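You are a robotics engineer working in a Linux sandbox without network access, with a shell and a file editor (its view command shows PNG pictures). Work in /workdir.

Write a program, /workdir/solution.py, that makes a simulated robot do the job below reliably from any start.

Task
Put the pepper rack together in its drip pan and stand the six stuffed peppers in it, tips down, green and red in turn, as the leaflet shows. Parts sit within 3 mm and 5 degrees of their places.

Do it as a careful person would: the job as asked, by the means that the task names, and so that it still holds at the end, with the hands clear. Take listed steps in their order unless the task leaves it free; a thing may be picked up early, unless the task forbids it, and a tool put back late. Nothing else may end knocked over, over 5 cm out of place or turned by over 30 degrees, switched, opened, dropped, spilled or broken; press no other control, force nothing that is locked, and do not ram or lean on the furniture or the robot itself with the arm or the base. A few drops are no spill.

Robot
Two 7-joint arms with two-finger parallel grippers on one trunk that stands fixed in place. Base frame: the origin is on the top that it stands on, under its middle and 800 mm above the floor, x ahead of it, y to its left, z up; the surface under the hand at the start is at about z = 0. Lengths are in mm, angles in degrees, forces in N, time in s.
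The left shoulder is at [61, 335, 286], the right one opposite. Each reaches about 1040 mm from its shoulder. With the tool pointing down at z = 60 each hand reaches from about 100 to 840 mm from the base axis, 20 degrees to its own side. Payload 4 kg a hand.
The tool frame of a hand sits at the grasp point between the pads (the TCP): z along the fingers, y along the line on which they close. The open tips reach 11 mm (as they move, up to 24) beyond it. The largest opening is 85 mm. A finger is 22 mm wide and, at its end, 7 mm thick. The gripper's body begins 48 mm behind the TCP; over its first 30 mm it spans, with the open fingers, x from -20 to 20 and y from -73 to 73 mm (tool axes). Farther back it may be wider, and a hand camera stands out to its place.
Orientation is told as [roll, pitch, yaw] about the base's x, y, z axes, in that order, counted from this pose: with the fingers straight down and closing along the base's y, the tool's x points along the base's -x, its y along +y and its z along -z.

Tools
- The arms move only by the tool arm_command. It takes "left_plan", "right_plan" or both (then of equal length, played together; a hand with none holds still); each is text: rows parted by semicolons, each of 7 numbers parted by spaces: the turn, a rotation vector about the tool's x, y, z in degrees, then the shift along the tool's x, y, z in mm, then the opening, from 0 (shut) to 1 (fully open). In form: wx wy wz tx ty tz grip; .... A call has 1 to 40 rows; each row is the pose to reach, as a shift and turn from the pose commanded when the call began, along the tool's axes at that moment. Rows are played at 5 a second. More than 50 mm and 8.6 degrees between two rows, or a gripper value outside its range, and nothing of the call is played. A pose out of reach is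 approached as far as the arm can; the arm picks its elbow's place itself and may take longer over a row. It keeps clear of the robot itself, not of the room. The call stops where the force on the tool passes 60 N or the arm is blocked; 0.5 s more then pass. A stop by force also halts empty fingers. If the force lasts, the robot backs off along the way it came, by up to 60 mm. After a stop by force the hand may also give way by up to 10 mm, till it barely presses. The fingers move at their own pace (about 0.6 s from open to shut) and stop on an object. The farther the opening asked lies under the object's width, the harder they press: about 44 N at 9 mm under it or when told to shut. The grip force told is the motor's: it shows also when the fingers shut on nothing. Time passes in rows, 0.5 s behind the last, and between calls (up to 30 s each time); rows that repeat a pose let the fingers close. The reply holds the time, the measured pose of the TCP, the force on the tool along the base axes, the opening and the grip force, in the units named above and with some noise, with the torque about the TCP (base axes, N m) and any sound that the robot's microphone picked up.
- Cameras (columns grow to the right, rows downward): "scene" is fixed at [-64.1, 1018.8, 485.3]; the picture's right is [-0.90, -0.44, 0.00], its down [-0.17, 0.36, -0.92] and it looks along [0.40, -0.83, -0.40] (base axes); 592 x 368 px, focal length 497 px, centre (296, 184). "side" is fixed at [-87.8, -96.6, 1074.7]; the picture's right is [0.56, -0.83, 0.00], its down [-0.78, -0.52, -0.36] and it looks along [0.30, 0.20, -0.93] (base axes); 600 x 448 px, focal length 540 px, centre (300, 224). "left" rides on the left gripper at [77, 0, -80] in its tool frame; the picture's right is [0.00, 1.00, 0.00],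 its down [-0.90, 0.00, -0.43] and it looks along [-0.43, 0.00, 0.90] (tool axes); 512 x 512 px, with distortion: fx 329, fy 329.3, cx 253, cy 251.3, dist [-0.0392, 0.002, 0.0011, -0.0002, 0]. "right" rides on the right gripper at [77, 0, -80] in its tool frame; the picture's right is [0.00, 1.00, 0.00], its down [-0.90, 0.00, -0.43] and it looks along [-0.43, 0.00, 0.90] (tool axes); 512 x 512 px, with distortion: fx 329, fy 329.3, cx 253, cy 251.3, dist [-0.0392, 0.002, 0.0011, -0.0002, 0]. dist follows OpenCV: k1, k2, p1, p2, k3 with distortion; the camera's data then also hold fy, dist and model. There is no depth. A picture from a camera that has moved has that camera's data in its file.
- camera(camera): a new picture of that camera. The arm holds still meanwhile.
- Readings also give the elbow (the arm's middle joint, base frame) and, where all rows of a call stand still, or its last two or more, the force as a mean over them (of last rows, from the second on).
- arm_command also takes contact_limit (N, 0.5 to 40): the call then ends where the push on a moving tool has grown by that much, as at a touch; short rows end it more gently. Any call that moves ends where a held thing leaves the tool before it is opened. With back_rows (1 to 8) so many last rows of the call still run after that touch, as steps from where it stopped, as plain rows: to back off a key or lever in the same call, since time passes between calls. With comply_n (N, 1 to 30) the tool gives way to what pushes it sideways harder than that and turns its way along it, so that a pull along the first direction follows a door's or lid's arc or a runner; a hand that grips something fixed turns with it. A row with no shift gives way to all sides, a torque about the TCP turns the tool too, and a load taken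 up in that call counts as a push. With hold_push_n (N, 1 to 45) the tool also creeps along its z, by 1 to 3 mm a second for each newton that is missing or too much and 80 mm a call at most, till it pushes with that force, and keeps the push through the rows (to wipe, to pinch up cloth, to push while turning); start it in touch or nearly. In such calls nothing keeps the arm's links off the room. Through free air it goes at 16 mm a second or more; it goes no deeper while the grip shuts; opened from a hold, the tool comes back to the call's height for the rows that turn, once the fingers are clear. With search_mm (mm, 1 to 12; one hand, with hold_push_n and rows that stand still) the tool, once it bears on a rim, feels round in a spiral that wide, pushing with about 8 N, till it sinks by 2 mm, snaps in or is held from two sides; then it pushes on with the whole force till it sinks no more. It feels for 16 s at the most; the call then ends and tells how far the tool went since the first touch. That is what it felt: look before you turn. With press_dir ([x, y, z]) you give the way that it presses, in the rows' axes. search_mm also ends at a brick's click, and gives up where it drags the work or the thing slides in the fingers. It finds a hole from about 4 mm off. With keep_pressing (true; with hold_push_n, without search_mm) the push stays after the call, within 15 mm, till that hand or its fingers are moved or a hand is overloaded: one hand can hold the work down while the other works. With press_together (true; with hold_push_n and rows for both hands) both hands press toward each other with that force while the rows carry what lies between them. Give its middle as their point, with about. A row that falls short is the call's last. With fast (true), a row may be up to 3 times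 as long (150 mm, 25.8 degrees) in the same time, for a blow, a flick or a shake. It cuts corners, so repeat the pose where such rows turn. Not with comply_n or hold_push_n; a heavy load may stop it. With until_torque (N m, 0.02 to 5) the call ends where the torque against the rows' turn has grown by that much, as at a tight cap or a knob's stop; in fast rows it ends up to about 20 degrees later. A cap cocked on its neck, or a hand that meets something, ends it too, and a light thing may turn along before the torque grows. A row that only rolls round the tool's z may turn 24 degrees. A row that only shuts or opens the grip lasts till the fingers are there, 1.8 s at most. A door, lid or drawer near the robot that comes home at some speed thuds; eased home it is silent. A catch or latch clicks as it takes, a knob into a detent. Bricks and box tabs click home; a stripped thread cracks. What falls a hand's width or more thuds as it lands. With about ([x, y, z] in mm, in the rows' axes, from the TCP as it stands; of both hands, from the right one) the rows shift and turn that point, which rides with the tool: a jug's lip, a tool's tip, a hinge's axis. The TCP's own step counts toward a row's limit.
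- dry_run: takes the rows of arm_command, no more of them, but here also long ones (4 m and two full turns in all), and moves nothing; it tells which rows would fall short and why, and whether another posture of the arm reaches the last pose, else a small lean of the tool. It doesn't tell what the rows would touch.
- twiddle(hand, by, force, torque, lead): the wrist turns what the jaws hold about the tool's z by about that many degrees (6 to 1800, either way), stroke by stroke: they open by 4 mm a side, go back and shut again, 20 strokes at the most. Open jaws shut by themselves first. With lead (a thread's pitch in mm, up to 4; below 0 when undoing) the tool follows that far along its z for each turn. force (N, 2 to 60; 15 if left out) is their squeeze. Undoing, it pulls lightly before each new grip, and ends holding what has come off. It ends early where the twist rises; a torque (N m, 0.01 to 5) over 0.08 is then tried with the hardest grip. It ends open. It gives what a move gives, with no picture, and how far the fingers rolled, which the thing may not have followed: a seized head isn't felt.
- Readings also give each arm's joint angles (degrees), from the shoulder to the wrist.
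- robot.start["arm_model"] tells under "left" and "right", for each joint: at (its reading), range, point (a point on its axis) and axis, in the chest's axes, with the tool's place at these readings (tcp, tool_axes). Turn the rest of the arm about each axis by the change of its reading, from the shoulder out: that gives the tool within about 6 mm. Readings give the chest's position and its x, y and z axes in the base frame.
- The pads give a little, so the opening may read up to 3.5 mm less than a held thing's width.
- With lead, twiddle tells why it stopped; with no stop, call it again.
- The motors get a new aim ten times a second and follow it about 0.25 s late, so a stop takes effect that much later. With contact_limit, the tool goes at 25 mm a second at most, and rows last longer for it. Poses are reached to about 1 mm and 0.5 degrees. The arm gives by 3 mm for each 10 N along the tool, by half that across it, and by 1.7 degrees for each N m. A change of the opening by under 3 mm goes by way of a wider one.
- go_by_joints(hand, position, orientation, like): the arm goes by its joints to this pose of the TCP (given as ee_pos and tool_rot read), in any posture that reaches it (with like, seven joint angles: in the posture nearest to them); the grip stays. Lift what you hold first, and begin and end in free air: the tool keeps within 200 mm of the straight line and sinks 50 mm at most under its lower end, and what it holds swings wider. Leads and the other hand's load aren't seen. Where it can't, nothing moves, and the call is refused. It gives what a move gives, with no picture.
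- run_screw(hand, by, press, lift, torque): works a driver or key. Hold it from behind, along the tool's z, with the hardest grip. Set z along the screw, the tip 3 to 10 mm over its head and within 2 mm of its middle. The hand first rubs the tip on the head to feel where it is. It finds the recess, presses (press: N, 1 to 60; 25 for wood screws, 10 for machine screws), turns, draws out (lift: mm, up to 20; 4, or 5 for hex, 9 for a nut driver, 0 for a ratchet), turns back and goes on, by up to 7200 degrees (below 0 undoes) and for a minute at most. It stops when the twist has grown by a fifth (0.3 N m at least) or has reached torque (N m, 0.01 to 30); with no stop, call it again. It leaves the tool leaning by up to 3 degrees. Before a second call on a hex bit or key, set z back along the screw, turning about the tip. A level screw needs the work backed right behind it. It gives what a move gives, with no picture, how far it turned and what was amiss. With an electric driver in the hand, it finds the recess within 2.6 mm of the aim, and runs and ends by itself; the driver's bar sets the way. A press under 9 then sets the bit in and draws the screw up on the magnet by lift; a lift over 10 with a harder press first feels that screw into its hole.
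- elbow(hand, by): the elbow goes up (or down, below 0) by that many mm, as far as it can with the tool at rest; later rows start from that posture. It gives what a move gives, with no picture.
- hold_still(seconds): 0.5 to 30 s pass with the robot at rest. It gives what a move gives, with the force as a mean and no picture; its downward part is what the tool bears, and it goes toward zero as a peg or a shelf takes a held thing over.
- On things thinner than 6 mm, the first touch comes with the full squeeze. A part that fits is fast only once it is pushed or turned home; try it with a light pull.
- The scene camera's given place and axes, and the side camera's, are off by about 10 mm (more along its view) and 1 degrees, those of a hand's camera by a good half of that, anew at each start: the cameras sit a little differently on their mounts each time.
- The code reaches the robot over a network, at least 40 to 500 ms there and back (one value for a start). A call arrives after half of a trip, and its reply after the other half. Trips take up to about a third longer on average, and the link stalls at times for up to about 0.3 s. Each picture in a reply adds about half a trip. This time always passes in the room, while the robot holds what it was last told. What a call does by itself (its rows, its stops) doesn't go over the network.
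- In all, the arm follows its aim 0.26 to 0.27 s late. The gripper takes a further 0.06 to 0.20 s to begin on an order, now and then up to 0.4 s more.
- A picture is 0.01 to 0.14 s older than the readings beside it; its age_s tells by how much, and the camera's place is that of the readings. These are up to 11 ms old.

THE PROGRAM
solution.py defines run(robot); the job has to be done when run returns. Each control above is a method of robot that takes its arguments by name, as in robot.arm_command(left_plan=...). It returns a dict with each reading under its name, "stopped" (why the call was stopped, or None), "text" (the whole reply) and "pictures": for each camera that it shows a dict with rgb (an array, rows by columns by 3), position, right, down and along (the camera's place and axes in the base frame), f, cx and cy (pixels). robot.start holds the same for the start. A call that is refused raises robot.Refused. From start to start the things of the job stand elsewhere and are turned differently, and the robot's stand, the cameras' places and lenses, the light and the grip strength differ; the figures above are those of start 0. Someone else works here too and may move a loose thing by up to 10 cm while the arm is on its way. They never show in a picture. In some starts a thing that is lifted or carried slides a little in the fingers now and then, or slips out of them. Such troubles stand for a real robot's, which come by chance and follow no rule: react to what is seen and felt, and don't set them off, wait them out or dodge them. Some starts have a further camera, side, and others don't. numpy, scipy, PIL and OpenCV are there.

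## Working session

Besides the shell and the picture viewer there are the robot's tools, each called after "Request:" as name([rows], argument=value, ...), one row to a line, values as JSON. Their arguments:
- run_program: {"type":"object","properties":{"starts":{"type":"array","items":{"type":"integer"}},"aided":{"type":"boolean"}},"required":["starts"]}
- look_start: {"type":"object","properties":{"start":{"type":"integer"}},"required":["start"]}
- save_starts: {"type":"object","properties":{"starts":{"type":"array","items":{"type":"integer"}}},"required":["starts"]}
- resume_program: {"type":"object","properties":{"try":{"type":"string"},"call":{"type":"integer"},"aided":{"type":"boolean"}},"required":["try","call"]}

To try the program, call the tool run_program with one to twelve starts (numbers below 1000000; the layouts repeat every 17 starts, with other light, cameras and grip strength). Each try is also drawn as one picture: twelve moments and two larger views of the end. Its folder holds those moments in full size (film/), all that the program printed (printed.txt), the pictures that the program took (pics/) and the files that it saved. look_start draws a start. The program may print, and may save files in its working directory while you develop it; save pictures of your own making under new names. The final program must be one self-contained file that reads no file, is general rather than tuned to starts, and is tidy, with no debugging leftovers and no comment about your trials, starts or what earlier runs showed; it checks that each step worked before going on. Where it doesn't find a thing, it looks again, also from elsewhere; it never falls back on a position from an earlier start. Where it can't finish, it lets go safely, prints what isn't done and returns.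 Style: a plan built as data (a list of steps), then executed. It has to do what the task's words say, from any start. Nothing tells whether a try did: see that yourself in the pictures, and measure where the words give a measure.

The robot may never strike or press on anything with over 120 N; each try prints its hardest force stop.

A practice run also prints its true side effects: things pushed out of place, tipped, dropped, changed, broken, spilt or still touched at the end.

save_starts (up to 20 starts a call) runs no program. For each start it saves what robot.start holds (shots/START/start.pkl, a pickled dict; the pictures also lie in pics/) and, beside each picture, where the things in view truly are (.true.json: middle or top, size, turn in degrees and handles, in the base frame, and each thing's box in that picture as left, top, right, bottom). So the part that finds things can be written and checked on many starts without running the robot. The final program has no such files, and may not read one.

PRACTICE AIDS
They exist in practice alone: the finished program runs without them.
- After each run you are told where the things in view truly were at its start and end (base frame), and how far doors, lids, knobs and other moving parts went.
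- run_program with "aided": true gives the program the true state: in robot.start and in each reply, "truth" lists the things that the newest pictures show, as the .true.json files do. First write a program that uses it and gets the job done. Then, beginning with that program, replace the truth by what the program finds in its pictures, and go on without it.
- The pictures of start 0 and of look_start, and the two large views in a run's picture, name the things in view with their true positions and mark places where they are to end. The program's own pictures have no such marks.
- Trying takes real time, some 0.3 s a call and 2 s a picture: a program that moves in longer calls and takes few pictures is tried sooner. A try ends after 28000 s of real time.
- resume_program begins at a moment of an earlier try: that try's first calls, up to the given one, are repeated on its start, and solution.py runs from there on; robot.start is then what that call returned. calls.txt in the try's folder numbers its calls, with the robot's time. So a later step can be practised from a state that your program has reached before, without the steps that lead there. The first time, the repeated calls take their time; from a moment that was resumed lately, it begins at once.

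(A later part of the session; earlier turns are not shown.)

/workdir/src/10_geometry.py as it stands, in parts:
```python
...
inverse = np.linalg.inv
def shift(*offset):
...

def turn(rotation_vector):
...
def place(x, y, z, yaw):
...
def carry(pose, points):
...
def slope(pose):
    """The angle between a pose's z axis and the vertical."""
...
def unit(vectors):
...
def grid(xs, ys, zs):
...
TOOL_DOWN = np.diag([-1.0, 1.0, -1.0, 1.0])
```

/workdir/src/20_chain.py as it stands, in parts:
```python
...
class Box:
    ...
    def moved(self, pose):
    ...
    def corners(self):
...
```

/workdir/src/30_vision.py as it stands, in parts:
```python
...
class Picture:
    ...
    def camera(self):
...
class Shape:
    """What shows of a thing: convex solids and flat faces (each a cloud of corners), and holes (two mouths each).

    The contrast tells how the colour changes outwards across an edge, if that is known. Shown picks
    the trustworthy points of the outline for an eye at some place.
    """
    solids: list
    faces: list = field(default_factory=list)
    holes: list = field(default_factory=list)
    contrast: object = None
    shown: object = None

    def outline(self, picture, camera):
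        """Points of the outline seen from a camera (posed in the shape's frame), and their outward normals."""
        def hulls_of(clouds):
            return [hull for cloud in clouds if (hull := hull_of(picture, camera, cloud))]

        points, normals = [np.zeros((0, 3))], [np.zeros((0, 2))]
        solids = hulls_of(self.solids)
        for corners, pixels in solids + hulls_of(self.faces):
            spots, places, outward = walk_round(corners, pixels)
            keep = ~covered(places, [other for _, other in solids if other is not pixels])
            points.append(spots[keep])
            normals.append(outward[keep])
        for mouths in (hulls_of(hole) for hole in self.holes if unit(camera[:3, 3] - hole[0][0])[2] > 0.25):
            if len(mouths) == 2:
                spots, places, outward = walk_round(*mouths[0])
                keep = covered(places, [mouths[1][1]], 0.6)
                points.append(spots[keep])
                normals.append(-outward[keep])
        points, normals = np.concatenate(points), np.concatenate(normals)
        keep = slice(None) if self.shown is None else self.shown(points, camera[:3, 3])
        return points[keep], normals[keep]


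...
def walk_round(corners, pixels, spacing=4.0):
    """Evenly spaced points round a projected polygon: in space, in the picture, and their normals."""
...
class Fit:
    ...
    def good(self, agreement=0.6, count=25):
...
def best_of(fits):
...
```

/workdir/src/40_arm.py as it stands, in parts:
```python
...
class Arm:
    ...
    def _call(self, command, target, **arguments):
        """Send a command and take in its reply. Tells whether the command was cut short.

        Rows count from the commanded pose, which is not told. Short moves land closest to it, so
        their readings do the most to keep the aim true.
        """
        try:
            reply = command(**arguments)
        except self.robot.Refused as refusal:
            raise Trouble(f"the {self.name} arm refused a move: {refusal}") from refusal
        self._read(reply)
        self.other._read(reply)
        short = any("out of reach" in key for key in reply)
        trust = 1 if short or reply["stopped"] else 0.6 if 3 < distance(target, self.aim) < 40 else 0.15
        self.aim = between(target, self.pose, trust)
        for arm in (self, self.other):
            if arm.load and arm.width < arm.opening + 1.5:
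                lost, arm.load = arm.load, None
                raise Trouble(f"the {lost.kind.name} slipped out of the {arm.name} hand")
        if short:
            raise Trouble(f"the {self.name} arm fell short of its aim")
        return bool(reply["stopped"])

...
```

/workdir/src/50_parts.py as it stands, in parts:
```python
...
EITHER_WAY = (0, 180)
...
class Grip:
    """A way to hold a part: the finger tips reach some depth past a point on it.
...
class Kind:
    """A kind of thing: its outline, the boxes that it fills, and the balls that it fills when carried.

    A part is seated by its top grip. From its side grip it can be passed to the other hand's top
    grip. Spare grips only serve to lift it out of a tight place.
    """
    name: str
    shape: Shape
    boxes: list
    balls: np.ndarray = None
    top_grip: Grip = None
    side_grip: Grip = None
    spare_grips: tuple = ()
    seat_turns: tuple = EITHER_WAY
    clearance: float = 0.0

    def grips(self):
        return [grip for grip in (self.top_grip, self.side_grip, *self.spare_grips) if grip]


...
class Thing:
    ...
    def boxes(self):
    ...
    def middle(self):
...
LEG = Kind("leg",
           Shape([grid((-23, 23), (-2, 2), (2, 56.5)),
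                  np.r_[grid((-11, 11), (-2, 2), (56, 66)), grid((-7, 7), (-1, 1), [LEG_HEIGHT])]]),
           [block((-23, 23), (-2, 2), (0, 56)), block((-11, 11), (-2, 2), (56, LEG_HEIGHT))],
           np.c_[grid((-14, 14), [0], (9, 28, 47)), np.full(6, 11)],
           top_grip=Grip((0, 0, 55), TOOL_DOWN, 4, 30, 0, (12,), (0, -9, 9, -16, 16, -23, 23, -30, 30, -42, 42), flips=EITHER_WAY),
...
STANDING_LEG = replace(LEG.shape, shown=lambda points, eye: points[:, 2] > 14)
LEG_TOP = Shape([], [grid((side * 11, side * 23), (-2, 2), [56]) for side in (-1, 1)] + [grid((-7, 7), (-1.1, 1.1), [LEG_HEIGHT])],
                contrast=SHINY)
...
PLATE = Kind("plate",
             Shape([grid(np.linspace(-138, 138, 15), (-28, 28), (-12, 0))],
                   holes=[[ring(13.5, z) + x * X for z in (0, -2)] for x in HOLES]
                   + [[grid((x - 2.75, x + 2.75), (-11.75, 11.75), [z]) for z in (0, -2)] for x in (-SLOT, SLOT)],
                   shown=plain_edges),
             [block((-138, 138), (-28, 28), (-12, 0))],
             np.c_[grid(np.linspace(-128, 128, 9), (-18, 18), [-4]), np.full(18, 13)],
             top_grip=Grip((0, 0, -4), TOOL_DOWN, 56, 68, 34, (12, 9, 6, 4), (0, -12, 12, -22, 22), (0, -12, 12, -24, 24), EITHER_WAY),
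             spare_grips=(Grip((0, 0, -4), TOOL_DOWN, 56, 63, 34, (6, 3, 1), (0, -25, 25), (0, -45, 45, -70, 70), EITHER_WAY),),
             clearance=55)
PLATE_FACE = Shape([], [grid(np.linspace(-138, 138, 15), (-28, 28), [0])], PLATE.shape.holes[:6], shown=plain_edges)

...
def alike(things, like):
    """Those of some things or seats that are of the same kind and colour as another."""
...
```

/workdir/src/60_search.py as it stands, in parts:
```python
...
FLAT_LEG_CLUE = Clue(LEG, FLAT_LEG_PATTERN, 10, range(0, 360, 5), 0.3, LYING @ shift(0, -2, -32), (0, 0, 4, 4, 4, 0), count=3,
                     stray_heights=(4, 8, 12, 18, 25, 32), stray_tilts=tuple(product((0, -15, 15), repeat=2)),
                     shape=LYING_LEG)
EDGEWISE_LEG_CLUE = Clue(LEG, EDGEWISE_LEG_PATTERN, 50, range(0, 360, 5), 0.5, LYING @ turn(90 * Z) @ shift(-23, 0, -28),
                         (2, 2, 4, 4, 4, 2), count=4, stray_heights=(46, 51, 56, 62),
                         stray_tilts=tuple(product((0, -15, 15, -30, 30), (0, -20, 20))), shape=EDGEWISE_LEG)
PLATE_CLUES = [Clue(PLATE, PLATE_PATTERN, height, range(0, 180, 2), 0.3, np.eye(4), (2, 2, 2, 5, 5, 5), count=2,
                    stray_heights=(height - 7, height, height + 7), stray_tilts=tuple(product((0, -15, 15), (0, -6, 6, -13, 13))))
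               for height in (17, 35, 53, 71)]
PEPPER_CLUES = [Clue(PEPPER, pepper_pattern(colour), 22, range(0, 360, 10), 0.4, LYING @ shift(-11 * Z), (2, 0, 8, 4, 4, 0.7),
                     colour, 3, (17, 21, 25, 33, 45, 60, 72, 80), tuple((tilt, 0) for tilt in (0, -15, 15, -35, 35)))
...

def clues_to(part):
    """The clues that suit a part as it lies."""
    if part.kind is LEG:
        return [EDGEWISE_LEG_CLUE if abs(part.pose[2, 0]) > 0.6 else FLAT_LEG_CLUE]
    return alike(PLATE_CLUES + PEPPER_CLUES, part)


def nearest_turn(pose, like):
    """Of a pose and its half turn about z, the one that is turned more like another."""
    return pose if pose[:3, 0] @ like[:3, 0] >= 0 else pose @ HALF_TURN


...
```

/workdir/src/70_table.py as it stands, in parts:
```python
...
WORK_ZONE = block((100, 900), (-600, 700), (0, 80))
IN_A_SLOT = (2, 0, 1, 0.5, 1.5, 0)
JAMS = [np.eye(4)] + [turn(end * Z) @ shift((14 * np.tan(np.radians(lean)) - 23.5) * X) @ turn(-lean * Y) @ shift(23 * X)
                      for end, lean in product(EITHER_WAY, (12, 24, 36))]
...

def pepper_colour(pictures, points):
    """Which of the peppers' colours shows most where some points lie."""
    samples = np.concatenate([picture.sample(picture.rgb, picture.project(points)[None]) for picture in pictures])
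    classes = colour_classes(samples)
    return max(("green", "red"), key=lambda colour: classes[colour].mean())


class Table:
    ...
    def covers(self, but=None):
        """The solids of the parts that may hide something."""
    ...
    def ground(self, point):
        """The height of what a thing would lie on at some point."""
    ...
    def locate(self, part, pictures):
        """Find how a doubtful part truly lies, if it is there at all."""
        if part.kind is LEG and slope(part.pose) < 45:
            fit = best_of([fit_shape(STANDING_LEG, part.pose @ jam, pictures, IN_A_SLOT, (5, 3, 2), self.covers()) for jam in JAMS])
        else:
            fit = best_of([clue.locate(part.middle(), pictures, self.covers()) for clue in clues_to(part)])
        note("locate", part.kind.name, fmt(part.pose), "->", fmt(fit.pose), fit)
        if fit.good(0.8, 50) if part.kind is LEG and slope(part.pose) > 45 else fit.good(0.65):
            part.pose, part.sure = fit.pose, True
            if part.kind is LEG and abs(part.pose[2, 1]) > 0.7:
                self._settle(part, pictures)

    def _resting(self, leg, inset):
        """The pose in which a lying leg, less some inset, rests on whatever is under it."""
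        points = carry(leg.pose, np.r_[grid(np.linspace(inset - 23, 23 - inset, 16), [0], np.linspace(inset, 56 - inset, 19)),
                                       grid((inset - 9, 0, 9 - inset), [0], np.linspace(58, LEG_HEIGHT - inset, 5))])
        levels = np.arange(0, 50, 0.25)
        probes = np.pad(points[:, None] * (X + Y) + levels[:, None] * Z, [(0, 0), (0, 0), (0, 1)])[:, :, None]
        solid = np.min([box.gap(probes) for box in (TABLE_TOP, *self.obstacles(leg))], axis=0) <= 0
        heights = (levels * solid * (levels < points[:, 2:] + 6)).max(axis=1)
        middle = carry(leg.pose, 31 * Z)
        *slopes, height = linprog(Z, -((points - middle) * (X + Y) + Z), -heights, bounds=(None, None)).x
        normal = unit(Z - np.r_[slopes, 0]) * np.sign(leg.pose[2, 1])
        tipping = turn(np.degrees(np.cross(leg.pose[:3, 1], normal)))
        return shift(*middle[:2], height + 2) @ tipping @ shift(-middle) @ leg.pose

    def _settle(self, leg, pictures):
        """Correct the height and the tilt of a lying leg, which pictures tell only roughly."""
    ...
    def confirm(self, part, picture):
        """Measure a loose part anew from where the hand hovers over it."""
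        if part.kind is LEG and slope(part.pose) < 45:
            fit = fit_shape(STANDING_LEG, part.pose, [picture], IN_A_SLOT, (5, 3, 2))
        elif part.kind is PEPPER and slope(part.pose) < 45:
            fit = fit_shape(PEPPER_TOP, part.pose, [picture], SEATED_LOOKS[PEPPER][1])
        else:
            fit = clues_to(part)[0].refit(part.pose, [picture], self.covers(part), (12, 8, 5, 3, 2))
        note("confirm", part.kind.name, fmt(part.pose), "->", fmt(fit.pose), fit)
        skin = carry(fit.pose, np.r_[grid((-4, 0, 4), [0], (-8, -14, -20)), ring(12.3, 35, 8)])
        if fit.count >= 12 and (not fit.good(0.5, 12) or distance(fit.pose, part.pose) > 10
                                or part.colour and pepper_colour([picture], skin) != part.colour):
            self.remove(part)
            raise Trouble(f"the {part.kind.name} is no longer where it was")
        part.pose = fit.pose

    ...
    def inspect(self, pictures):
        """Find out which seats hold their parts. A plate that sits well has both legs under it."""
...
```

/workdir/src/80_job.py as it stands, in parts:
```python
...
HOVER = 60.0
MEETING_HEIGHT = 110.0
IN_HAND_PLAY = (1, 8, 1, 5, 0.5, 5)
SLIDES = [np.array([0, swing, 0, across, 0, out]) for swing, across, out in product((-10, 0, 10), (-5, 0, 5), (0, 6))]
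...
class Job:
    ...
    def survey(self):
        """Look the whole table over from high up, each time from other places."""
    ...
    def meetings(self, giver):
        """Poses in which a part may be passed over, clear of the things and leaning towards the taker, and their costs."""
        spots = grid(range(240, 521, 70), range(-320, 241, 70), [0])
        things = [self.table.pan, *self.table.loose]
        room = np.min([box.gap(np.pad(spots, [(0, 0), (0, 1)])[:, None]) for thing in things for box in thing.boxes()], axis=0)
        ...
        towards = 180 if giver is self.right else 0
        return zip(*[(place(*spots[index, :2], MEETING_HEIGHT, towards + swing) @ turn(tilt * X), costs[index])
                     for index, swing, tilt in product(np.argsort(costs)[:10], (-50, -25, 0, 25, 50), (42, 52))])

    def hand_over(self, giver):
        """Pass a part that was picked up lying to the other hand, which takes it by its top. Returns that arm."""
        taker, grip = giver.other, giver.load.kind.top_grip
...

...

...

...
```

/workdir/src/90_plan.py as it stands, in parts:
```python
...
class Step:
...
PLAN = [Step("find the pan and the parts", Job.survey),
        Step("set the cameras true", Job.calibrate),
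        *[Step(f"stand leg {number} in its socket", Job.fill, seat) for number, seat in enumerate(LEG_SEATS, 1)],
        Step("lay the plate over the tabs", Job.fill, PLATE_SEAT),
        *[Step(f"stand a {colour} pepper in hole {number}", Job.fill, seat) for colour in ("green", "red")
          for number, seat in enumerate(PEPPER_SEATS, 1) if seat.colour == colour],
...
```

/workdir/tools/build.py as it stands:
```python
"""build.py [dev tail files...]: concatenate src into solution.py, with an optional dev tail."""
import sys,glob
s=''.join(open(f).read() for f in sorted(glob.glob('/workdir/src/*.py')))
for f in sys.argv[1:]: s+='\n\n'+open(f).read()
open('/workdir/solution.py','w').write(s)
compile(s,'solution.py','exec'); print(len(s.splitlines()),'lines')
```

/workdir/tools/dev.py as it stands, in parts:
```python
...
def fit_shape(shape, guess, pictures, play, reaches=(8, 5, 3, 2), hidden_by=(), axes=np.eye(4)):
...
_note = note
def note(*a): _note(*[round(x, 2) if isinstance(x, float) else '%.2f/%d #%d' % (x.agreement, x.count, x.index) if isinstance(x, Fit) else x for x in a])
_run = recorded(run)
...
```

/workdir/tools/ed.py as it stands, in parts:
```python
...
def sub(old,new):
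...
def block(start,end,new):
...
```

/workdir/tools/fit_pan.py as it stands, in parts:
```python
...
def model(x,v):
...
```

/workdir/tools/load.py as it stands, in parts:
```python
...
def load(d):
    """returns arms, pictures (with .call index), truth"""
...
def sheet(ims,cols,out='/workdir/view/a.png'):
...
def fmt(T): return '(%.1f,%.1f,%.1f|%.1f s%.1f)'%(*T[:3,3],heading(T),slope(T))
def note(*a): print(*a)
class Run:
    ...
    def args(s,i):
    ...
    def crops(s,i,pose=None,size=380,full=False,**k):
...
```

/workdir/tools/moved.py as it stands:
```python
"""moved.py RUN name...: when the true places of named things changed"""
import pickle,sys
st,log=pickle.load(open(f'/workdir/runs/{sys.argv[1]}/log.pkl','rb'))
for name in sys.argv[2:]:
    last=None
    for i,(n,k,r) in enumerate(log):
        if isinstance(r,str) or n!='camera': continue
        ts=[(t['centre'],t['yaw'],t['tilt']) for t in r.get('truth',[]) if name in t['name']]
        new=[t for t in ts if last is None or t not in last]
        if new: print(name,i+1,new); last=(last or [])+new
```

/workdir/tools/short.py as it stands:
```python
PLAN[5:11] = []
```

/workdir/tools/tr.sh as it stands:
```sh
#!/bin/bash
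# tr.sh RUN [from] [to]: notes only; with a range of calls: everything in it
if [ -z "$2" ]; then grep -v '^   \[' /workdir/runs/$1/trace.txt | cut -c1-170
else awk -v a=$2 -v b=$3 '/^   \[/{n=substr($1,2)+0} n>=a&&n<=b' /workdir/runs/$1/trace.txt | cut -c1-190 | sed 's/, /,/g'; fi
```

View /workdir/view/b.png

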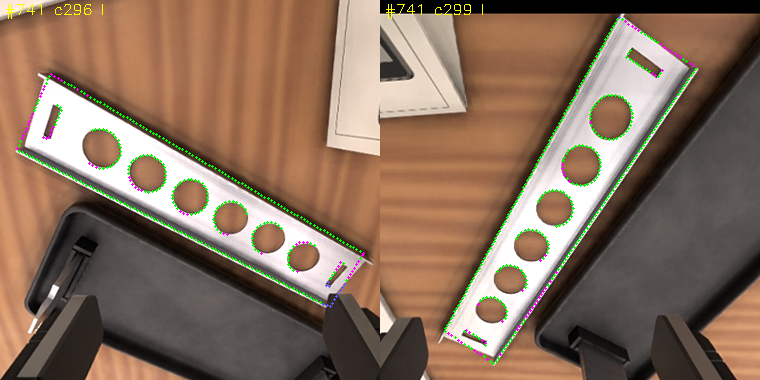

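View /workdir/view/a.png

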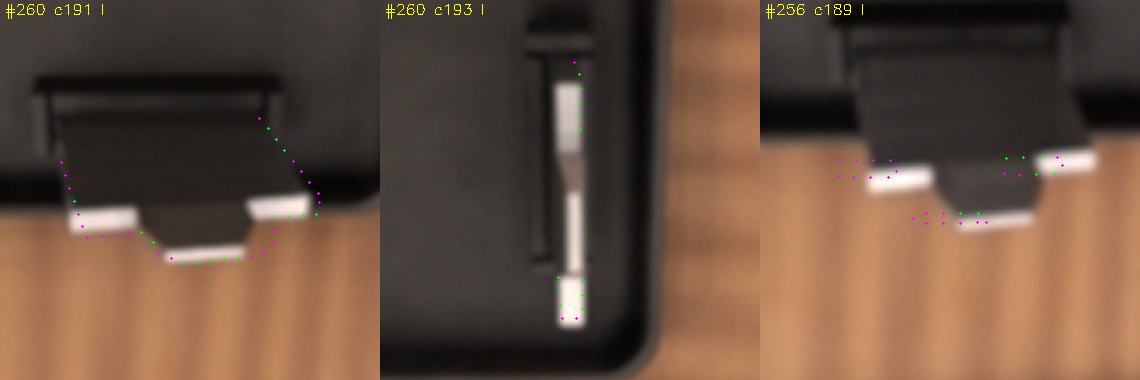

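```bash
cd /workdir && cp -r src src_bak_0015 && cat > /tmp/e.py <<'E'
exec(open('tools/ed.py').read())
sub('''    The contrast tells how the colour changes outwards across an edge, if that is known. Shown picks
    the trustworthy points of the outline for an eye at some place.
    """
    solids: list
    faces: list = field(default_factory=list)
    holes: list = field(default_factory=list)
''','''    Holes show from above, and from below too if they go through. The contrast tells how the colour
    changes outwards across an edge, if that is known. Shown picks the trustworthy points of the
    outline for an eye at some place.
    """
    solids: list
    faces: list = field(default_factory=list)
    holes: list = field(default_factory=list)
    through: bool = False
''')
block('''        for mouths in (hulls_of(hole) for hole''','''                spots, places, outward = walk_round(*mouths[0])''','''        for hole in self.holes:
            steepness = unit(camera[:3, 3] - hole[0][0])[2]
            if (abs(steepness) if self.through else steepness) > 0.25 and len(mouths := hulls_of(hole)) == 2:
''')
sub('''                   shown=plain_edges),
''','''                   through=True, shown=plain_edges),
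''')
sub('''             spare_grips=(Grip((0, 0, -4), TOOL_DOWN, 56, 63,''','''             side_grip=Grip((0, 27, -12), np.eye(4), 2, 20, 0, (8.5, 6), (0, -12, 12), (32, -32), EITHER_WAY, EITHER_WAY),
             offerings=[shift(200 * Z) @ turn(90 * X) @ turn(spin * Z) for spin in EITHER_WAY],
             spare_grips=(Grip((0, 0, -4), TOOL_DOWN, 56, 63,''')
sub('''    side_grip: Grip = None
''','''    side_grip: Grip = None
    offerings: list = field(default_factory=lambda: [shift(110 * Z) @ turn(tilt * X) for tilt in (42, 52)])
''')
sub('''    A part is seated by its top grip. From its side grip it can be passed to the other hand's top
    grip. Spare grips only serve to lift it out of a tight place.''','''    A part is seated by its top grip. From its side grip it can be passed to the other hand's top
    grip, for which it is offered in certain poses. Spare grips only serve to lift it out of a tight place.''')
sub('MEETING_HEIGHT = 110.0\n','')
block('''        return zip(*[(place(*spots[index, :2], MEETING_HEIGHT''','''    def hand_over''','''        choices = product(np.argsort(costs)[:10], (-50, -25, 0, 25, 50), giver.load.kind.offerings)
        return zip(*[(place(*spots[index], towards + swing) @ offering, costs[index]) for index, swing, offering in choices])

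''')
sub('''PEPPER_CLUES = [''','''UPTURNED_PLATE_CLUES = [replace(clue, height=clue.height - 10, pose=turn(180 * X), stray_heights=np.add(clue.stray_heights, -10))
                        for clue in PLATE_CLUES[::2]]
PEPPER_CLUES = [''')
block('''def clues_to(part):''','''def nearest_turn''','''def clues_to(part):
    """The clues to a part, first the one that suits the way it lies."""
    if part.kind is LEG:
        return [EDGEWISE_LEG_CLUE if abs(part.pose[2, 0]) > 0.6 else FLAT_LEG_CLUE]
    return alike(PLATE_CLUES + UPTURNED_PLATE_CLUES + PEPPER_CLUES, part)


''')
sub('arm.width < arm.opening + 1.5','arm.width < arm.opening + 1')
E
python3 /tmp/e.py
sed -i 's/x.agreement, x.count, x.index)/x.agreement, x.count, getattr(x, "index", -1))/' tools/dev.py
cat > /tmp/a.py <<'E'
exec(open('/workdir/tools/load.py').read())
for d in ['021_start%d'%k for k in (59,60,65,66,68)]:
    r=Run(d); seen=set()
    for i,f in enumerate(r.F):
        if f['shape']=='PLATE' and len(f['calls'])==2 and tuple(f['play'])!=IN_HAND_PLAY and tuple(f['calls']) not in seen:
            seen.add(tuple(f['calls'])); a=r.args(i)
            fs=[c.locate(f['pose'][:3,3],a['pictures'],a['hidden_by']) for c in PLATE_CLUES[:2]+UPTURNED_PLATE_CLUES]
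            print(d,i,' '.join('%s %.2f/%d'%(fmt(q.pose),q.agreement,q.count) for q in (best_of(fs[:2]),best_of(fs[2:]))))
for d in ['019_start57']+['020_start%d'%k for k in range(59,65)]+['021_start65','021_start59','021_start60']:
    r=Run(d)
    for i,f in enumerate(r.F):
        if f['shape']=='STANDING_LEG' and len(f['calls'])==2 and slope(f['guess'])<5:
            a=r.args(i); fs=[best_of([fit_shape(**{**a,'guess':a['guess']@j,'shape':s,'play':(2,3,1,0.5,1.5,0.5)}) for j in JAMS]) for s in (STANDING_LEG,LEG_TOP)]
            print(d,i,' '.join('%s %.2f/%d'%(fmt(q.pose),q.agreement,q.count) for q in fs))
E
python3 /tmp/a.py
```

```text
021_start60 248 (323.5,195.0,12.5|173.8 s0.2) 0.95/705 (323.3,195.1,12.0|173.8 s177.3) 0.72/585
021_start60 318 (404.2,154.2,4.2|149.9 s22.4) 0.72/722 (403.7,153.5,-0.2|149.4 s171.7) 0.86/695
021_start60 387 (404.7,154.8,8.4|149.1 s12.7) 0.69/715 (404.1,154.4,1.7|149.4 s178.8) 0.97/621
021_start60 456 (404.2,155.3,7.4|149.2 s23.7) 0.72/723 (403.4,153.6,-0.6|149.3 s173.7) 0.84/679
021_start60 525 (405.0,154.6,7.4|149.5 s22.2) 0.73/739 (403.5,153.6,-0.5|149.3 s172.1) 0.83/698
021_start60 594 (404.2,154.4,4.3|149.5 s10.2) 0.71/680 (404.1,154.7,2.1|149.4 s178.8) 0.94/631
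021_start60 663 (404.5,154.8,6.7|149.5 s21.6) 0.74/729 (403.6,153.7,-0.2|149.4 s174.2) 0.86/687
021_start60 732 (403.8,154.0,2.1|149.4 s15.1) 0.84/756 (403.5,153.8,-0.5|149.3 s178.8) 0.84/678
021_start66 82 (400.0,298.7,28.1|90.6 s0.2) 0.78/691 (400.0,298.8,27.0|90.7 s178.0) 0.79/657
021_start68 82 (345.3,379.5,28.8|67.0 s20.1) 0.88/634 (344.8,379.6,28.5|66.8 s158.2) 0.77/583
019_start57 126 (234.8,522.1,12.8|-178.2 s13.4) 0.36/61 (233.0,522.5,17.3|-178.5 s25.3) 0.13/77
019_start57 195 (239.4,423.5,7.6|1.7 s1.3) 0.86/70 (239.4,423.1,8.3|2.0 s1.1) 0.85/67
020_start59 218 (326.3,416.6,12.8|175.5 s13.0) 0.48/61 (328.3,416.5,8.1|-4.2 s0.5) 0.14/71
020_start59 526 (329.2,416.2,8.0|-4.4 s0.9) 0.34/58 (327.2,416.0,12.8|175.6 s12.0) 0.15/75
020_start59 677 (331.9,418.7,17.3|-4.4 s25.0) 0.44/61 (331.9,419.0,17.3|-5.0 s24.8) 0.33/75
020_start59 678 (318.9,318.3,12.7|176.1 s13.6) 0.38/61 (321.0,318.7,7.9|-4.4 s2.4) 0.18/72
020_start59 734 (322.6,316.3,12.7|-4.5 s13.1) 0.34/47 (316.9,316.1,17.4|175.2 s22.7) 0.29/73
020_start59 790 (321.5,316.5,7.9|-3.8 s1.0) 0.41/46 (317.6,315.7,17.3|175.1 s22.2) 0.29/75
020_start60 250 (229.8,465.2,8.2|13.1 s1.4) 0.30/66 (229.8,465.5,7.9|13.3 s1.0) 0.12/68
020_start60 307 (231.2,465.1,8.0|13.6 s1.4) 0.47/59 (233.2,465.2,12.8|13.4 s12.3) 0.35/75
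020_start60 364 (234.3,466.4,17.3|12.9 s23.6) 0.41/66 (232.8,464.7,12.9|13.3 s12.0) 0.32/74
020_start60 421 (257.7,369.0,17.3|13.1 s23.1) 0.48/60 (255.9,369.0,12.8|13.2 s10.7) 0.22/69
020_start61 82 (340.0,195.0,8.0|-0.1 s1.1) 0.68/60 (339.9,194.8,7.9|-0.0 s0.6) 0.45/71
020_start62 82 (355.7,402.7,8.1|2.0 s0.5) 0.90/50 (355.6,402.6,7.7|1.6 s0.0) 0.57/72
020_start62 115 (353.8,503.3,7.6|1.1 s1.1) 0.90/63 (353.9,503.1,7.8|1.3 s1.1) 0.89/72
020_start62 116 (356.0,402.7,8.0|2.0 s0.1) 0.73/62 (356.1,402.7,8.1|2.0 s0.6) 0.78/72
021_start65 68 (235.7,303.0,8.0|5.2 s2.5) 0.24/68 (233.8,301.3,12.8|-174.8 s10.7) 0.10/73
021_start65 111 (232.9,302.3,17.3|-174.6 s24.7) 0.21/70 (234.7,301.0,12.8|-175.0 s10.2) 0.08/73
021_start65 154 (236.4,303.1,8.0|5.0 s1.7) 0.25/68 (234.5,301.0,12.8|-174.8 s10.4) 0.10/73
021_start65 259 (230.5,-97.4,8.6|-179.9 s10.0) 0.73/51 (230.7,-97.0,8.5|179.9 s9.8) 0.93/75
021_start65 287 (224.4,402.2,12.7|-174.6 s13.8) 0.23/61 (224.5,400.9,12.8|-175.0 s10.7) 0.10/67
021_start65 294 (237.6,303.6,12.8|5.3 s10.5) 0.25/75 (235.6,301.6,8.1|5.0 s2.9) 0.09/66
021_start59 68 (319.3,317.0,12.9|175.6 s12.1) 0.42/62 (321.3,316.7,8.1|-4.2 s0.4) 0.17/71
021_start59 112 (319.8,317.6,12.8|176.0 s14.0) 0.41/61 (321.8,316.9,8.0|-4.3 s0.7) 0.15/71
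021_start59 155 (328.6,415.4,8.1|-4.9 s1.0) 0.62/58 (326.8,415.6,12.7|176.7 s12.3) 0.21/73
021_start59 162 (323.1,315.3,12.7|-4.0 s13.6) 0.43/60 (323.2,314.8,12.7|-3.6 s13.3) 0.25/72
021_start59 245 (326.5,416.0,12.8|175.4 s13.5) 0.51/61 (328.3,416.0,8.1|-4.3 s0.1) 0.16/70
021_start59 252 (324.5,316.0,17.5|-4.7 s25.7) 0.40/60 (317.0,315.2,17.4|175.2 s22.6) 0.29/75
021_start60 68 (252.7,368.4,8.0|13.6 s0.9) 0.75/61 (252.9,368.2,8.1|13.1 s0.9) 0.71/63
021_start60 97 (230.7,464.9,7.6|13.0 s0.6) 0.81/64 (230.7,465.3,8.2|13.3 s1.0) 0.87/70
021_start60 104 (253.2,367.9,7.7|12.8 s1.4) 0.88/69 (253.2,368.2,8.3|13.2 s1.1) 0.91/67
021_start60 133 (229.1,463.7,12.7|-166.9 s14.0) 0.31/65 (230.6,464.3,7.9|13.3 s0.5) 0.10/70
021_start60 140 (252.9,368.3,8.0|13.0 s0.7) 0.84/70 (253.1,367.9,8.6|13.3 s0.9) 0.88/68
021_start60 183 (230.6,466.2,8.1|13.6 s1.3) 0.37/65 (231.0,465.2,8.0|13.2 s0.6) 0.11/70
021_start60 190 (253.1,367.8,7.9|13.0 s1.1) 0.83/70 (253.2,368.1,8.4|13.2 s1.0) 0.88/68
```

```bash
cd /workdir && cat > /tmp/a.py <<'E'
exec(open('/workdir/tools/load.py').read())
ims=[]
for d,i,cl in (('021_start66',82,PLATE_CLUES[:2]),('021_start60',732,UPTURNED_PLATE_CLUES),('021_start60',456,UPTURNED_PLATE_CLUES)):
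    r=Run(d); a=r.args(i); f=best_of([c.locate(r.F[i]['pose'][:3,3],a['pictures'],a['hidden_by']) for c in cl])
    ims+=r.crops(i,pose=f.pose,size=560)
sheet([ims[k] for k in (0,2,4,1,3,5)],3)
E
python3 /tmp/a.py
```

```text
(no output)
```

View /workdir/view/a.png

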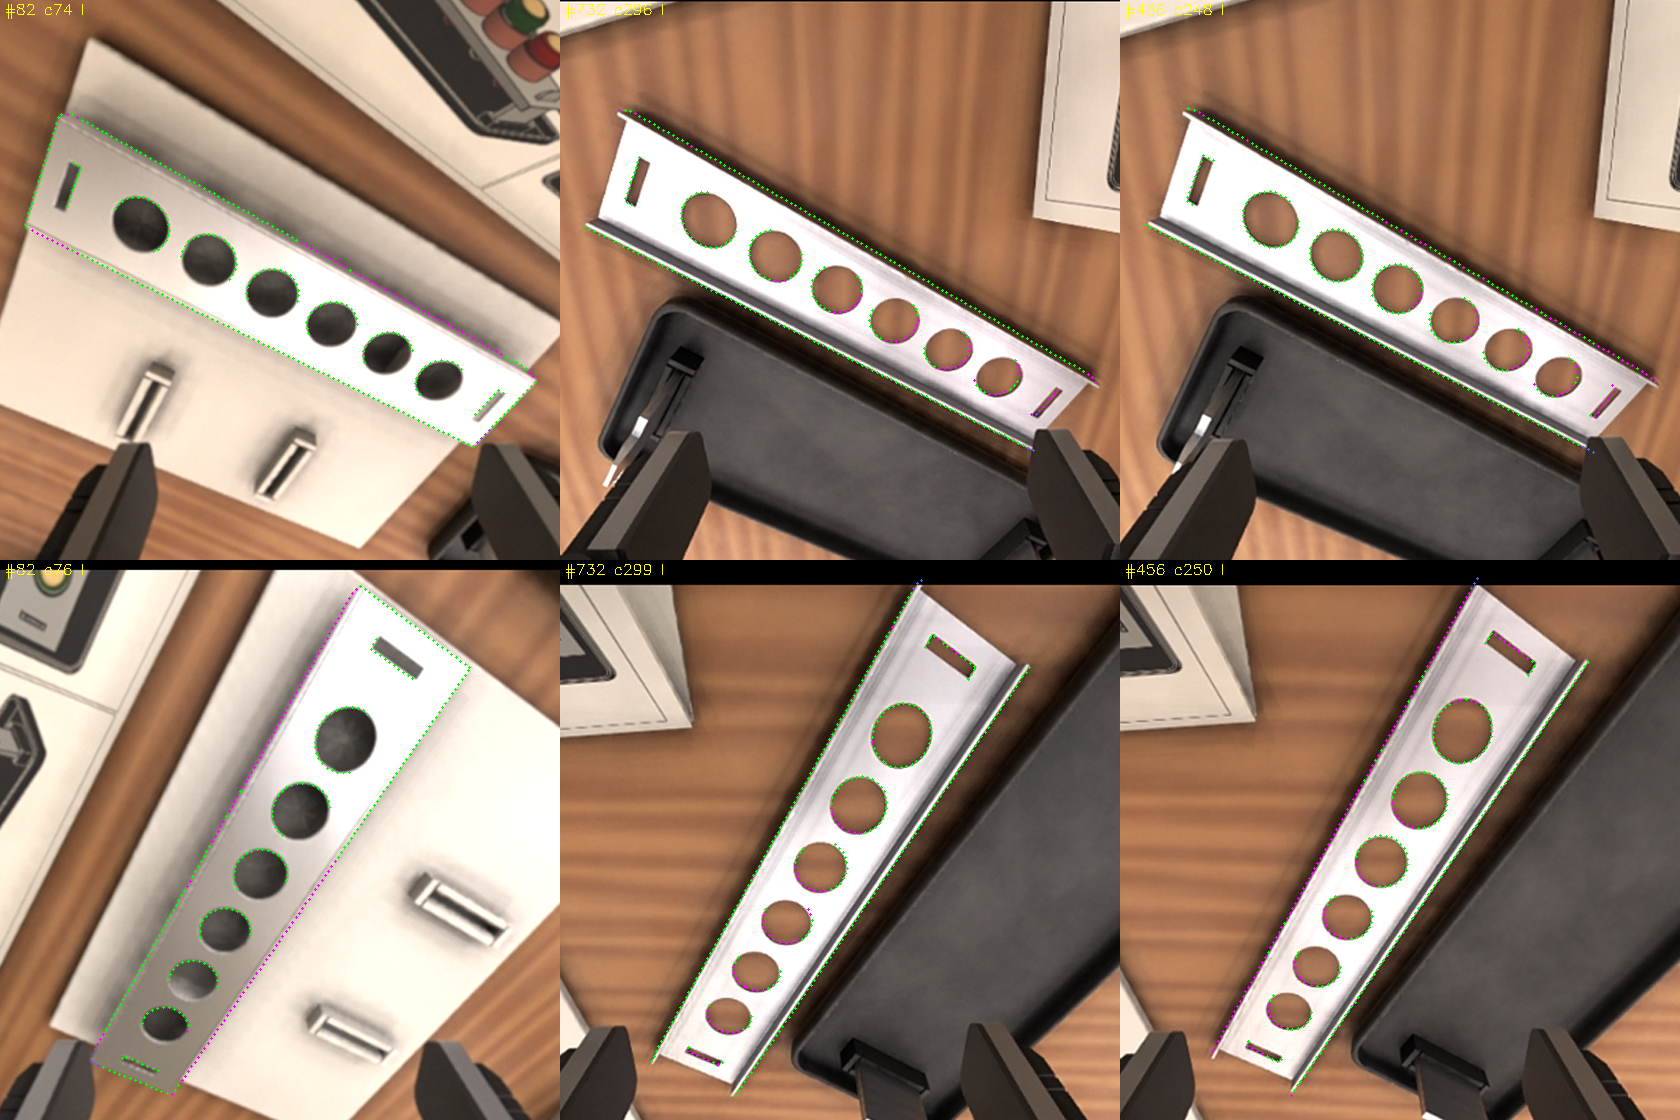

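```bash
cd /workdir && cat > /tmp/e.py <<'E'
exec(open('tools/ed.py').read())
block('''UPTURNED_PLATE_CLUES = [''','''PEPPER_CLUES = [''','''UPTURNED_PLATE_CLUE = replace(PLATE_CLUES[0], height=6, pose=turn(180 * X), stray_heights=(0, 5, 10, 18), shape=CHANNEL)
''')
sub('''    """The clues to a part, first the one that suits the way it lies."""''','''    """The clues that suit a part as it lies."""''')
sub('''    return alike(PLATE_CLUES + UPTURNED_PLATE_CLUES + PEPPER_CLUES, part)''','''    if part.kind is PLATE and slope(part.pose) > 90:
        return [UPTURNED_PLATE_CLUE]
    return alike(PLATE_CLUES + PEPPER_CLUES, part)''')
sub('''PLATE_FACE = Shape(''','''CHANNEL = replace(PLATE.shape, shown=None, solids=[grid(np.linspace(-138, 138, 15), ys, (z, 0))
                                                   for ys, z in (((-28, 28), -2), ((-28, -26), -12), ((26, 28), -12))])
PLATE_FACE = Shape(''')
block('''        if part.kind is LEG and slope(part.pose) < 45:
            fit = best_of([fit_shape(STANDING_LEG, part.pose @ jam''','''    def _resting''','''        if part.kind is LEG and slope(part.pose) < 45:
            fit = best_of([fit_in_slot(part.pose @ jam, pictures, self.covers()) for jam in JAMS])
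        else:
            fit = best_of([clue.locate(part.middle(), pictures, self.covers()) for clue in clues_to(part)])
        if part.kind is PLATE and any(corner[2] < self.ground(corner) - 5 for corner in PLATE.boxes[0].moved(fit.pose).corners()):
            fit = UPTURNED_PLATE_CLUE.locate(part.middle(), pictures, self.covers())
        note("locate", part.kind.name, fmt(part.pose), "->", fmt(fit.pose), fit)
        if fit.good(0.8, 50) if part.kind is LEG and slope(part.pose) > 45 else fit.good(0.66):
            part.pose, part.sure = fit.pose, True
            if part.kind is LEG and abs(part.pose[2, 1]) > 0.7:
                self._settle(part, pictures)

''')
sub('''fit_shape(STANDING_LEG, part.pose, [picture], IN_A_SLOT, (5, 3, 2))''','''fit_in_slot(part.pose, [picture])''')
sub('''IN_A_SLOT = (2, 0, 1, 0.5, 1.5, 0)
''','')
sub('''def pepper_colour(''','''def fit_in_slot(pose, pictures, hidden_by=()):
    """The fit of a leg that stands in a holder or a socket: its outline shows in the one, its top in the other."""
    return best_of([fit_shape(shape, pose, pictures, (2, 2, 1, 0.5, 1.5, 0.3), (5, 3, 2), hidden_by)
                    for shape in (STANDING_LEG, LEG_TOP)])


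def pepper_colour(''')
E
python3 /tmp/e.py
cat > /tmp/a.py <<'E'
exec(open('/workdir/tools/load.py').read())
for d in ['021_start%d'%k for k in (60,66,68)]:
    r=Run(d); seen=set()
    for i,f in enumerate(r.F):
        if f['shape']=='PLATE' and len(f['calls'])==2 and tuple(f['play'])!=IN_HAND_PLAY and tuple(f['calls']) not in seen:
            seen.add(tuple(f['calls'])); a=r.args(i)
            q=UPTURNED_PLATE_CLUE.locate(f['pose'][:3,3],a['pictures'],a['hidden_by'])
            print(d,i,'%s %.2f/%d'%(fmt(q.pose),q.agreement,q.count))
# does the new slot fit change the normal picks?
for d in ['019_start%d'%k for k in (41,54,55,56,57,58)]+['018_start%d'%k for k in (49,50,51,52,53)]:
    r=Run(d)
    for i,f in enumerate(r.F):
        if f['shape']=='STANDING_LEG' and len(f['calls'])==1:
            a=r.args(i); q=fit_in_slot(a['guess'],a['pictures']); P=lambda T:carry(inverse(f['pose'])@T,50*Z)-50*Z
            print(d,i,'old %.2f/%d s%.1f new %.2f/%d s%.1f'%(f['agreement'],f['count'],slope(f['pose']),q.agreement,q.count,slope(q.pose)),P(q.pose))
E
python3 /tmp/a.py
```

```text
021_start60 248 (323.3,195.2,11.4|173.6 s179.8) 0.72/574
021_start60 318 (403.9,154.2,1.5|149.5 s173.1) 0.86/597
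021_start60 387 (404.0,154.3,0.7|149.4 s179.7) 0.88/638
021_start60 456 (403.7,154.2,1.0|149.5 s175.4) 0.90/580
021_start60 525 (403.9,154.3,1.5|149.5 s173.1) 0.89/605
021_start60 594 (403.8,154.6,1.1|149.4 s178.5) 0.87/610
021_start60 663 (403.9,154.5,1.7|149.5 s173.1) 0.87/600
021_start60 732 (403.8,154.5,1.5|149.4 s172.9) 0.88/583
021_start66 82 (400.0,298.8,26.4|90.5 s178.8) 0.80/567
021_start68 82 (339.2,369.0,6.9|66.8 s177.7) 0.48/613
019_start41 50 old 0.96/23 s0.5 new 0.96/23 s0.6 [0.06 0.06 0.01]
019_start41 57 old 1.00/35 s0.1 new 1.00/34 s0.5 [ 0.41  0.01 -0.  ]
019_start54 50 old 1.00/25 s0.1 new 0.96/25 s0.6 [0.21 0.03 0.  ]
019_start54 57 old 0.98/41 s0.2 new 1.00/40 s0.2 [0.07 0.05 0.01]
019_start55 50 old 1.00/25 s0.0 new 1.00/25 s0.2 [0.07 0.   0.  ]
019_start55 57 old 1.00/35 s0.0 new 1.00/33 s0.7 [ 0.46  0.07 -0.02]
019_start56 50 old 1.00/18 s0.0 new 0.84/43 s0.5 [-0.38  0.05 -0.01]
019_start56 57 old 1.00/32 s0.1 new 1.00/32 s0.3 [ 0.18 -0.   -0.02]
019_start57 50 old 1.00/34 s0.1 new 1.00/33 s0.3 [ 0.18 -0.01  0.  ]
019_start57 94 old 0.97/37 s0.1 new 0.97/37 s0.2 [-0.1  -0.01  0.01]
019_start57 208 old 0.91/44 s0.1 new 0.91/44 s0.1 [ 0.03 -0.03 -0.  ]
019_start58 50 old 0.96/23 s0.1 new 0.91/22 s0.3 [-0.11  0.01 -0.01]
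019_start58 57 old 0.94/36 s0.5 new 1.00/33 s1.1 [ 0.85  0.02 -0.03]
```

```bash
cd /workdir && python3 - <<'E'
exec(open('tools/ed.py').read())
sub("(32, -32), EITHER_WAY, EITHER_WAY),","(32, -32), EITHER_WAY, EITHER_WAY, 3),")
E
cat > tools/resume.py <<'E'
# dev: begin in the middle of a job
def _take_stock(job):
    job.table.stocked_holders = []; job.inspect(); job.survey()
PLAN.insert(2, Step("take stock", _take_stock))
_run0 = run
def run(robot):
    if "arm_model" not in robot.start:
        print("no arm model in start")
        robot.start = {**MODEL, **robot.start}
    _run0(robot)
E
cat > tools/model.py <<'E'
import pickle,sys
st,log=pickle.load(open(f'/workdir/runs/{sys.argv[1]}/log.pkl','rb'))
open('/tmp/model.py','w').write('MODEL = %r\n'%{k:st[k] for k in ('arm_model','chest position','chest axes')})
E
python3 tools/model.py 021_start65; tools/tr.sh 021_start65 174 180; sed -n 174,182p runs/021_start65/calls.txt | cut -c1-120;  python3 tools/build.py tools/short.py tools/rec.py tools/dev.py /tmp/model.py tools/resume.py
```

```text
   [174] t447 left rows2 [316.8,73.1,71.6] [-18.9,0.0,-78.4] w 68.5 0.0 F [-0.3,-0.4,-0.1]  
   [175] t450 left rows12 feel [317.8,73.0,27.6] [-18.6,-0.1,-78.4] w 68.6 1.7 F [1.4,0.2,4.7]  
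   [176] t452 left rows2 [318.3,73.3,29.4] [-18.5,0.0,-78.8] w 56.0 37.8 F [0.0,1.4,7.6]  
   [177] t454 left rows7 [316.5,74.1,85.8] [-19.1,0.1,-78.8] w 56.0 37.7 F [-0.3,0.5,-1.4]  
DROP plate  left (248.1,33.1,152.2|91.5 s2.8)
   [178] t457 left rows8 [247.5,44.5,159.4] [-2.7,0.8,-88.4] w 34.3 0.1 F [-0.2,0.1,0.4]  
!! the plate slipped out of the left hand
   [179] t459 right rows6 [359.3,-285.3,381.5] [-0.2,15.4,149.8] w 85.1 0.1 F [0.3,0.7,0.6]  
   [180] pic right
174 447.3 s arm_command
175 450.3 s arm_command
176 452.0 s arm_command
177 454.1 s arm_command
178 457.2 s arm_command
179 459.4 s arm_command
180 459.6 s camera
181 461.4 s arm_command
182 464.2 s arm_command
1968 lines
```

Request:
resume_program(try="021_start65", call=179, aided=true)

```text
start 65: the program ran to its end; ended at 965 s after 197 calls; force stops 0; side effects: none; picture: runs/022_start65/film.png
truly, at the start (base frame, mm): drip pan middle [233.0, 29.0, 10.0], turned -90.0 degrees; rack leg middle [226.0, 402.0, 44.0], turned -85.0 degrees; rack leg middle [236.0, 302.0, 44.0], turned -85.0 degrees; holed rack plate middle [366.0, 180.0, 15.0], turned 98.0 degrees; green stuffed pepper middle [217.0, -257.0, 24.0], turned -87.0 degrees; red stuffed pepper middle [221.0, -332.0, 24.0], turned -87.0 degrees; green stuffed pepper middle [336.0, -326.0, 24.0], turned -87.0 degrees; red stuffed pepper middle [225.0, -407.0, 24.0], turned -87.0 degrees; green stuffed pepper middle [340.0, -401.0, 24.0], turned -87.0 degrees; red stuffed pepper middle [332.0, -251.0, 24.0], turned -87.0 degrees; pepper board middle [283.0, -332.0, 6.0], turned -87.0 degrees; leaflet middle [534.0, 389.0, 133.0], turned -88.0 degrees
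truly, at the end (base frame, mm): drip pan middle [233.0, 29.0, 10.0], turned -90.0 degrees; rack leg middle [233.0, -97.0, 40.0], turned -90.0 degrees; rack leg middle [234.0, 155.0, 40.0], turned 90.0 degrees; holed rack plate middle [233.0, 28.0, 66.0], turned 90.0 degrees; green stuffed pepper middle [217.0, -257.0, 24.0], turned -87.0 degrees; red stuffed pepper middle [221.0, -332.0, 24.0], turned -87.0 degrees; green stuffed pepper middle [336.0, -326.0, 24.0], turned -87.0 degrees; red stuffed pepper middle [225.0, -407.0, 24.0], turned -87.0 degrees; green stuffed pepper middle [340.0, -401.0, 24.0], turned -87.0 degrees; red stuffed pepper middle [332.0, -251.0, 24.0], turned -87.0 degrees; leaflet middle [534.0, 389.0, 133.0], turned -88.0 degrees; rack board middle [291.0, 358.0, 13.0], turned -85.0 degrees; pepper board middle [283.0, -332.0, 6.0], turned -87.0 degrees
set the cameras true: the pan was not seen well enough to set the cameras true
set the cameras true: the pan was not seen well enough to set the cameras true
set the cameras true: the pan was not seen well enough to set the cameras true
set the cameras true: the pan was not seen well enough to set the cameras true
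lay the plate over the tabs: the plate slipped out of the right hand
```

```bash
cd /workdir; tools/tr.sh 022_start65 | grep -v "pepper" | tail -75; python3 tools/moved.py 022_start65 plate
```

```text
== find the pan and the parts
found  plate (321.4,36.4,4.3|90.9 s1.4) 0.66/412 #3
== set the cameras true
!! the pan was not seen well enough to set the cameras true
found  plate (322.1,39.4,12.2|90.6 s2.4) 0.73/491 #31
== set the cameras true
!! the pan was not seen well enough to set the cameras true
found  plate (319.3,37.3,3.6|90.6 s6.2) 0.62/501 #59
== set the cameras true
!! the pan was not seen well enough to set the cameras true
found  plate (320.7,36.5,3.2|90.7 s0.9) 0.75/444 #87
== set the cameras true
!! the pan was not seen well enough to set the cameras true
found  plate (323.9,36.7,4.2|90.4 s6.3) 0.69/372 #115
== set the cameras true
found  plate (323.2,33.8,4.0|90.4 s6.8) 0.68/400 #140
mounts [array([ 0.1,  0.4,  0.6,  1.7,  1.8, -2.7]), array([ 0.2,  0.2,  0.3, -1.6,  4.6,  8.2])] (233.5,28.5,0.0|89.7 s0.0)
== take stock
confirm pan (233.5,28.5,0.0|89.7 s0.0) -> (233.2,28.2,0.0|89.7 s0.0) 0.86/138 #158
measure plate (2.1,3.3,3.1|0.2 s0.6) 0.14/344 #159
measure leg (0.0,0.1,0.2|-0.0 s2.1) 0.31/29 #160
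measure leg (-0.2,0.0,0.1|-0.0 s0.1) 0.97/32 #161
found  plate (323.8,33.2,3.6|90.1 s5.3) 0.77/474 #165
== stand leg 1 in its socket
locate leg (227.3,400.5,8.0|5.2 s0.0) -> (230.9,400.5,17.4|5.2 s23.9) 0.20/82 #183
locate leg (236.3,300.9,8.0|5.2 s0.0) -> (236.2,301.1,8.0|5.2 s1.9) 0.20/66 #193
locate leg (180.5,400.0,8.0|90.0 s90.0) -> (258.9,402.5,11.3|-90.7 s98.8) 0.54/112 #214
locate leg (327.5,172.0,8.0|0.0 s90.0) -> (326.6,162.0,24.0|0.7 s89.2) 0.65/164 #224
locate leg (327.5,-104.5,8.0|180.0 s90.0) -> (326.0,-44.4,-1.4|-179.9 s87.0) 0.63/138 #236
locate leg (265.4,409.9,27.0|-40.0 s90.0) -> (259.2,422.4,20.8|-8.9 s81.1) 0.40/99 #246
locate leg (277.9,317.4,27.0|-40.0 s90.0) -> (277.7,308.8,9.9|97.9 s90.7) 0.61/90 #256
locate leg (304.9,425.1,27.0|145.0 s90.0) -> (276.0,407.2,8.0|54.2 s74.3) 0.46/89 #271
locate leg (310.8,49.0,27.0|105.0 s90.0) -> (359.5,-5.6,28.9|50.4 s86.9) 0.24/105 #284
locate leg (232.4,-98.2,4.0|179.6 s0.0) -> (230.4,-98.5,8.6|180.0 s9.8) 0.79/48 #293
confirm leg (230.4,-98.5,8.6|180.0 s9.8) -> (230.6,-97.8,8.6|-179.9 s10.5) 0.91/46 #306
load leg [-0.1  2.4 -0.2 -0.7 -0.   2.8] 1.00/68 #307
confirm pan (233.3,27.8,0.0|89.6 s0.0) -> (234.2,28.7,0.0|89.8 s0.0) 0.99/104 #308
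leg ends (0.6,-0.1,-1.1|0.0 s0.1)
confirm pan (234.2,28.7,0.0|89.8 s0.0) -> (233.2,27.9,0.0|89.7 s0.0) 1.00/115 #309
measure plate (2.3,3.4,-0.5|0.0 s0.8) 0.17/338 #310
measure leg (-0.1,-0.0,-0.0|0.0 s0.3) 0.97/31 #311
measure leg (-0.0,0.0,0.1|-0.0 s0.2) 0.94/31 #312
== lay the plate over the tabs
locate plate (323.8,33.2,3.6|90.1 s5.3) -> (324.7,33.9,1.0|90.1 s177.4) 0.90/571 #362
confirm plate (324.7,33.9,1.0|90.1 s177.4) -> (324.7,33.8,1.9|90.3 s172.8) 0.70/441 #373
!! the plate slipped out of the right hand
found  plate (288.7,15.3,22.9|90.0 s4.3) 0.79/456 #377
confirm pan (233.1,28.5,0.0|89.9 s0.0) -> (232.9,28.3,0.0|89.7 s0.0) 1.00/105 #391
measure plate (2.9,-0.9,0.0|-0.1 s1.1) 0.30/341 #392
measure leg (0.1,-0.0,0.1|-0.0 s0.3) 0.94/32 #393
measure leg (-0.2,0.0,0.0|-0.0 s0.4) 0.97/31 #394
== lay the plate over the tabs
locate plate (288.7,15.3,22.9|90.0 s4.3) -> (289.4,15.2,21.7|89.7 s10.5) 0.74/686 #398
confirm plate (289.4,15.2,21.7|89.7 s10.5) -> (289.3,15.2,20.3|89.7 s3.6) 0.90/193 #443
slides 0.70/385 #444 0.71/388 #455
load plate [-2.4 -0.2  0.   0.5  0.3  0.3] 0.70/385 #444
confirm pan (232.9,28.3,0.0|89.7 s0.0) -> (233.8,28.8,0.0|89.8 s0.0) 1.00/97 #463
plate felt (-0.0,-0.2,0.5|-0.1 s0.3)
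slides 0.73/376 #464 0.73/376 #473
load plate [-1.9 -0.  -0.1 -0.   0.3 -0.1] 0.73/376 #464
plate ends (-0.0,-0.4,0.6|-0.0 s1.7)
plate centred (-0.0,-0.4,0.6|-0.0 s1.7)
confirm pan (232.9,28.3,0.0|89.7 s0.0) -> (233.6,28.4,0.0|89.8 s0.0) 1.00/178 #483
measure plate (-0.3,0.8,0.5|-0.0 s0.2) 1.00/342 #484
== take the hands clear
plate 2 [([325.0, 34.0, 6.0], 90.0, 180)]
plate 164 [([290.0, 15.0, 24.0], 90.0, 178)]
plate 184 [([232.0, 29.0, 121.0], 89.0, 178)]
plate 185 [([232.0, 28.0, 121.0], 89.0, 178)]
plate 189 [([233.0, 28.0, 66.0], 90.0, 179)]
plate 190 [([233.0, 28.0, 67.0], 90.0, 179)]
plate 195 [([233.0, 28.0, 66.0], 90.0, 180)]
```

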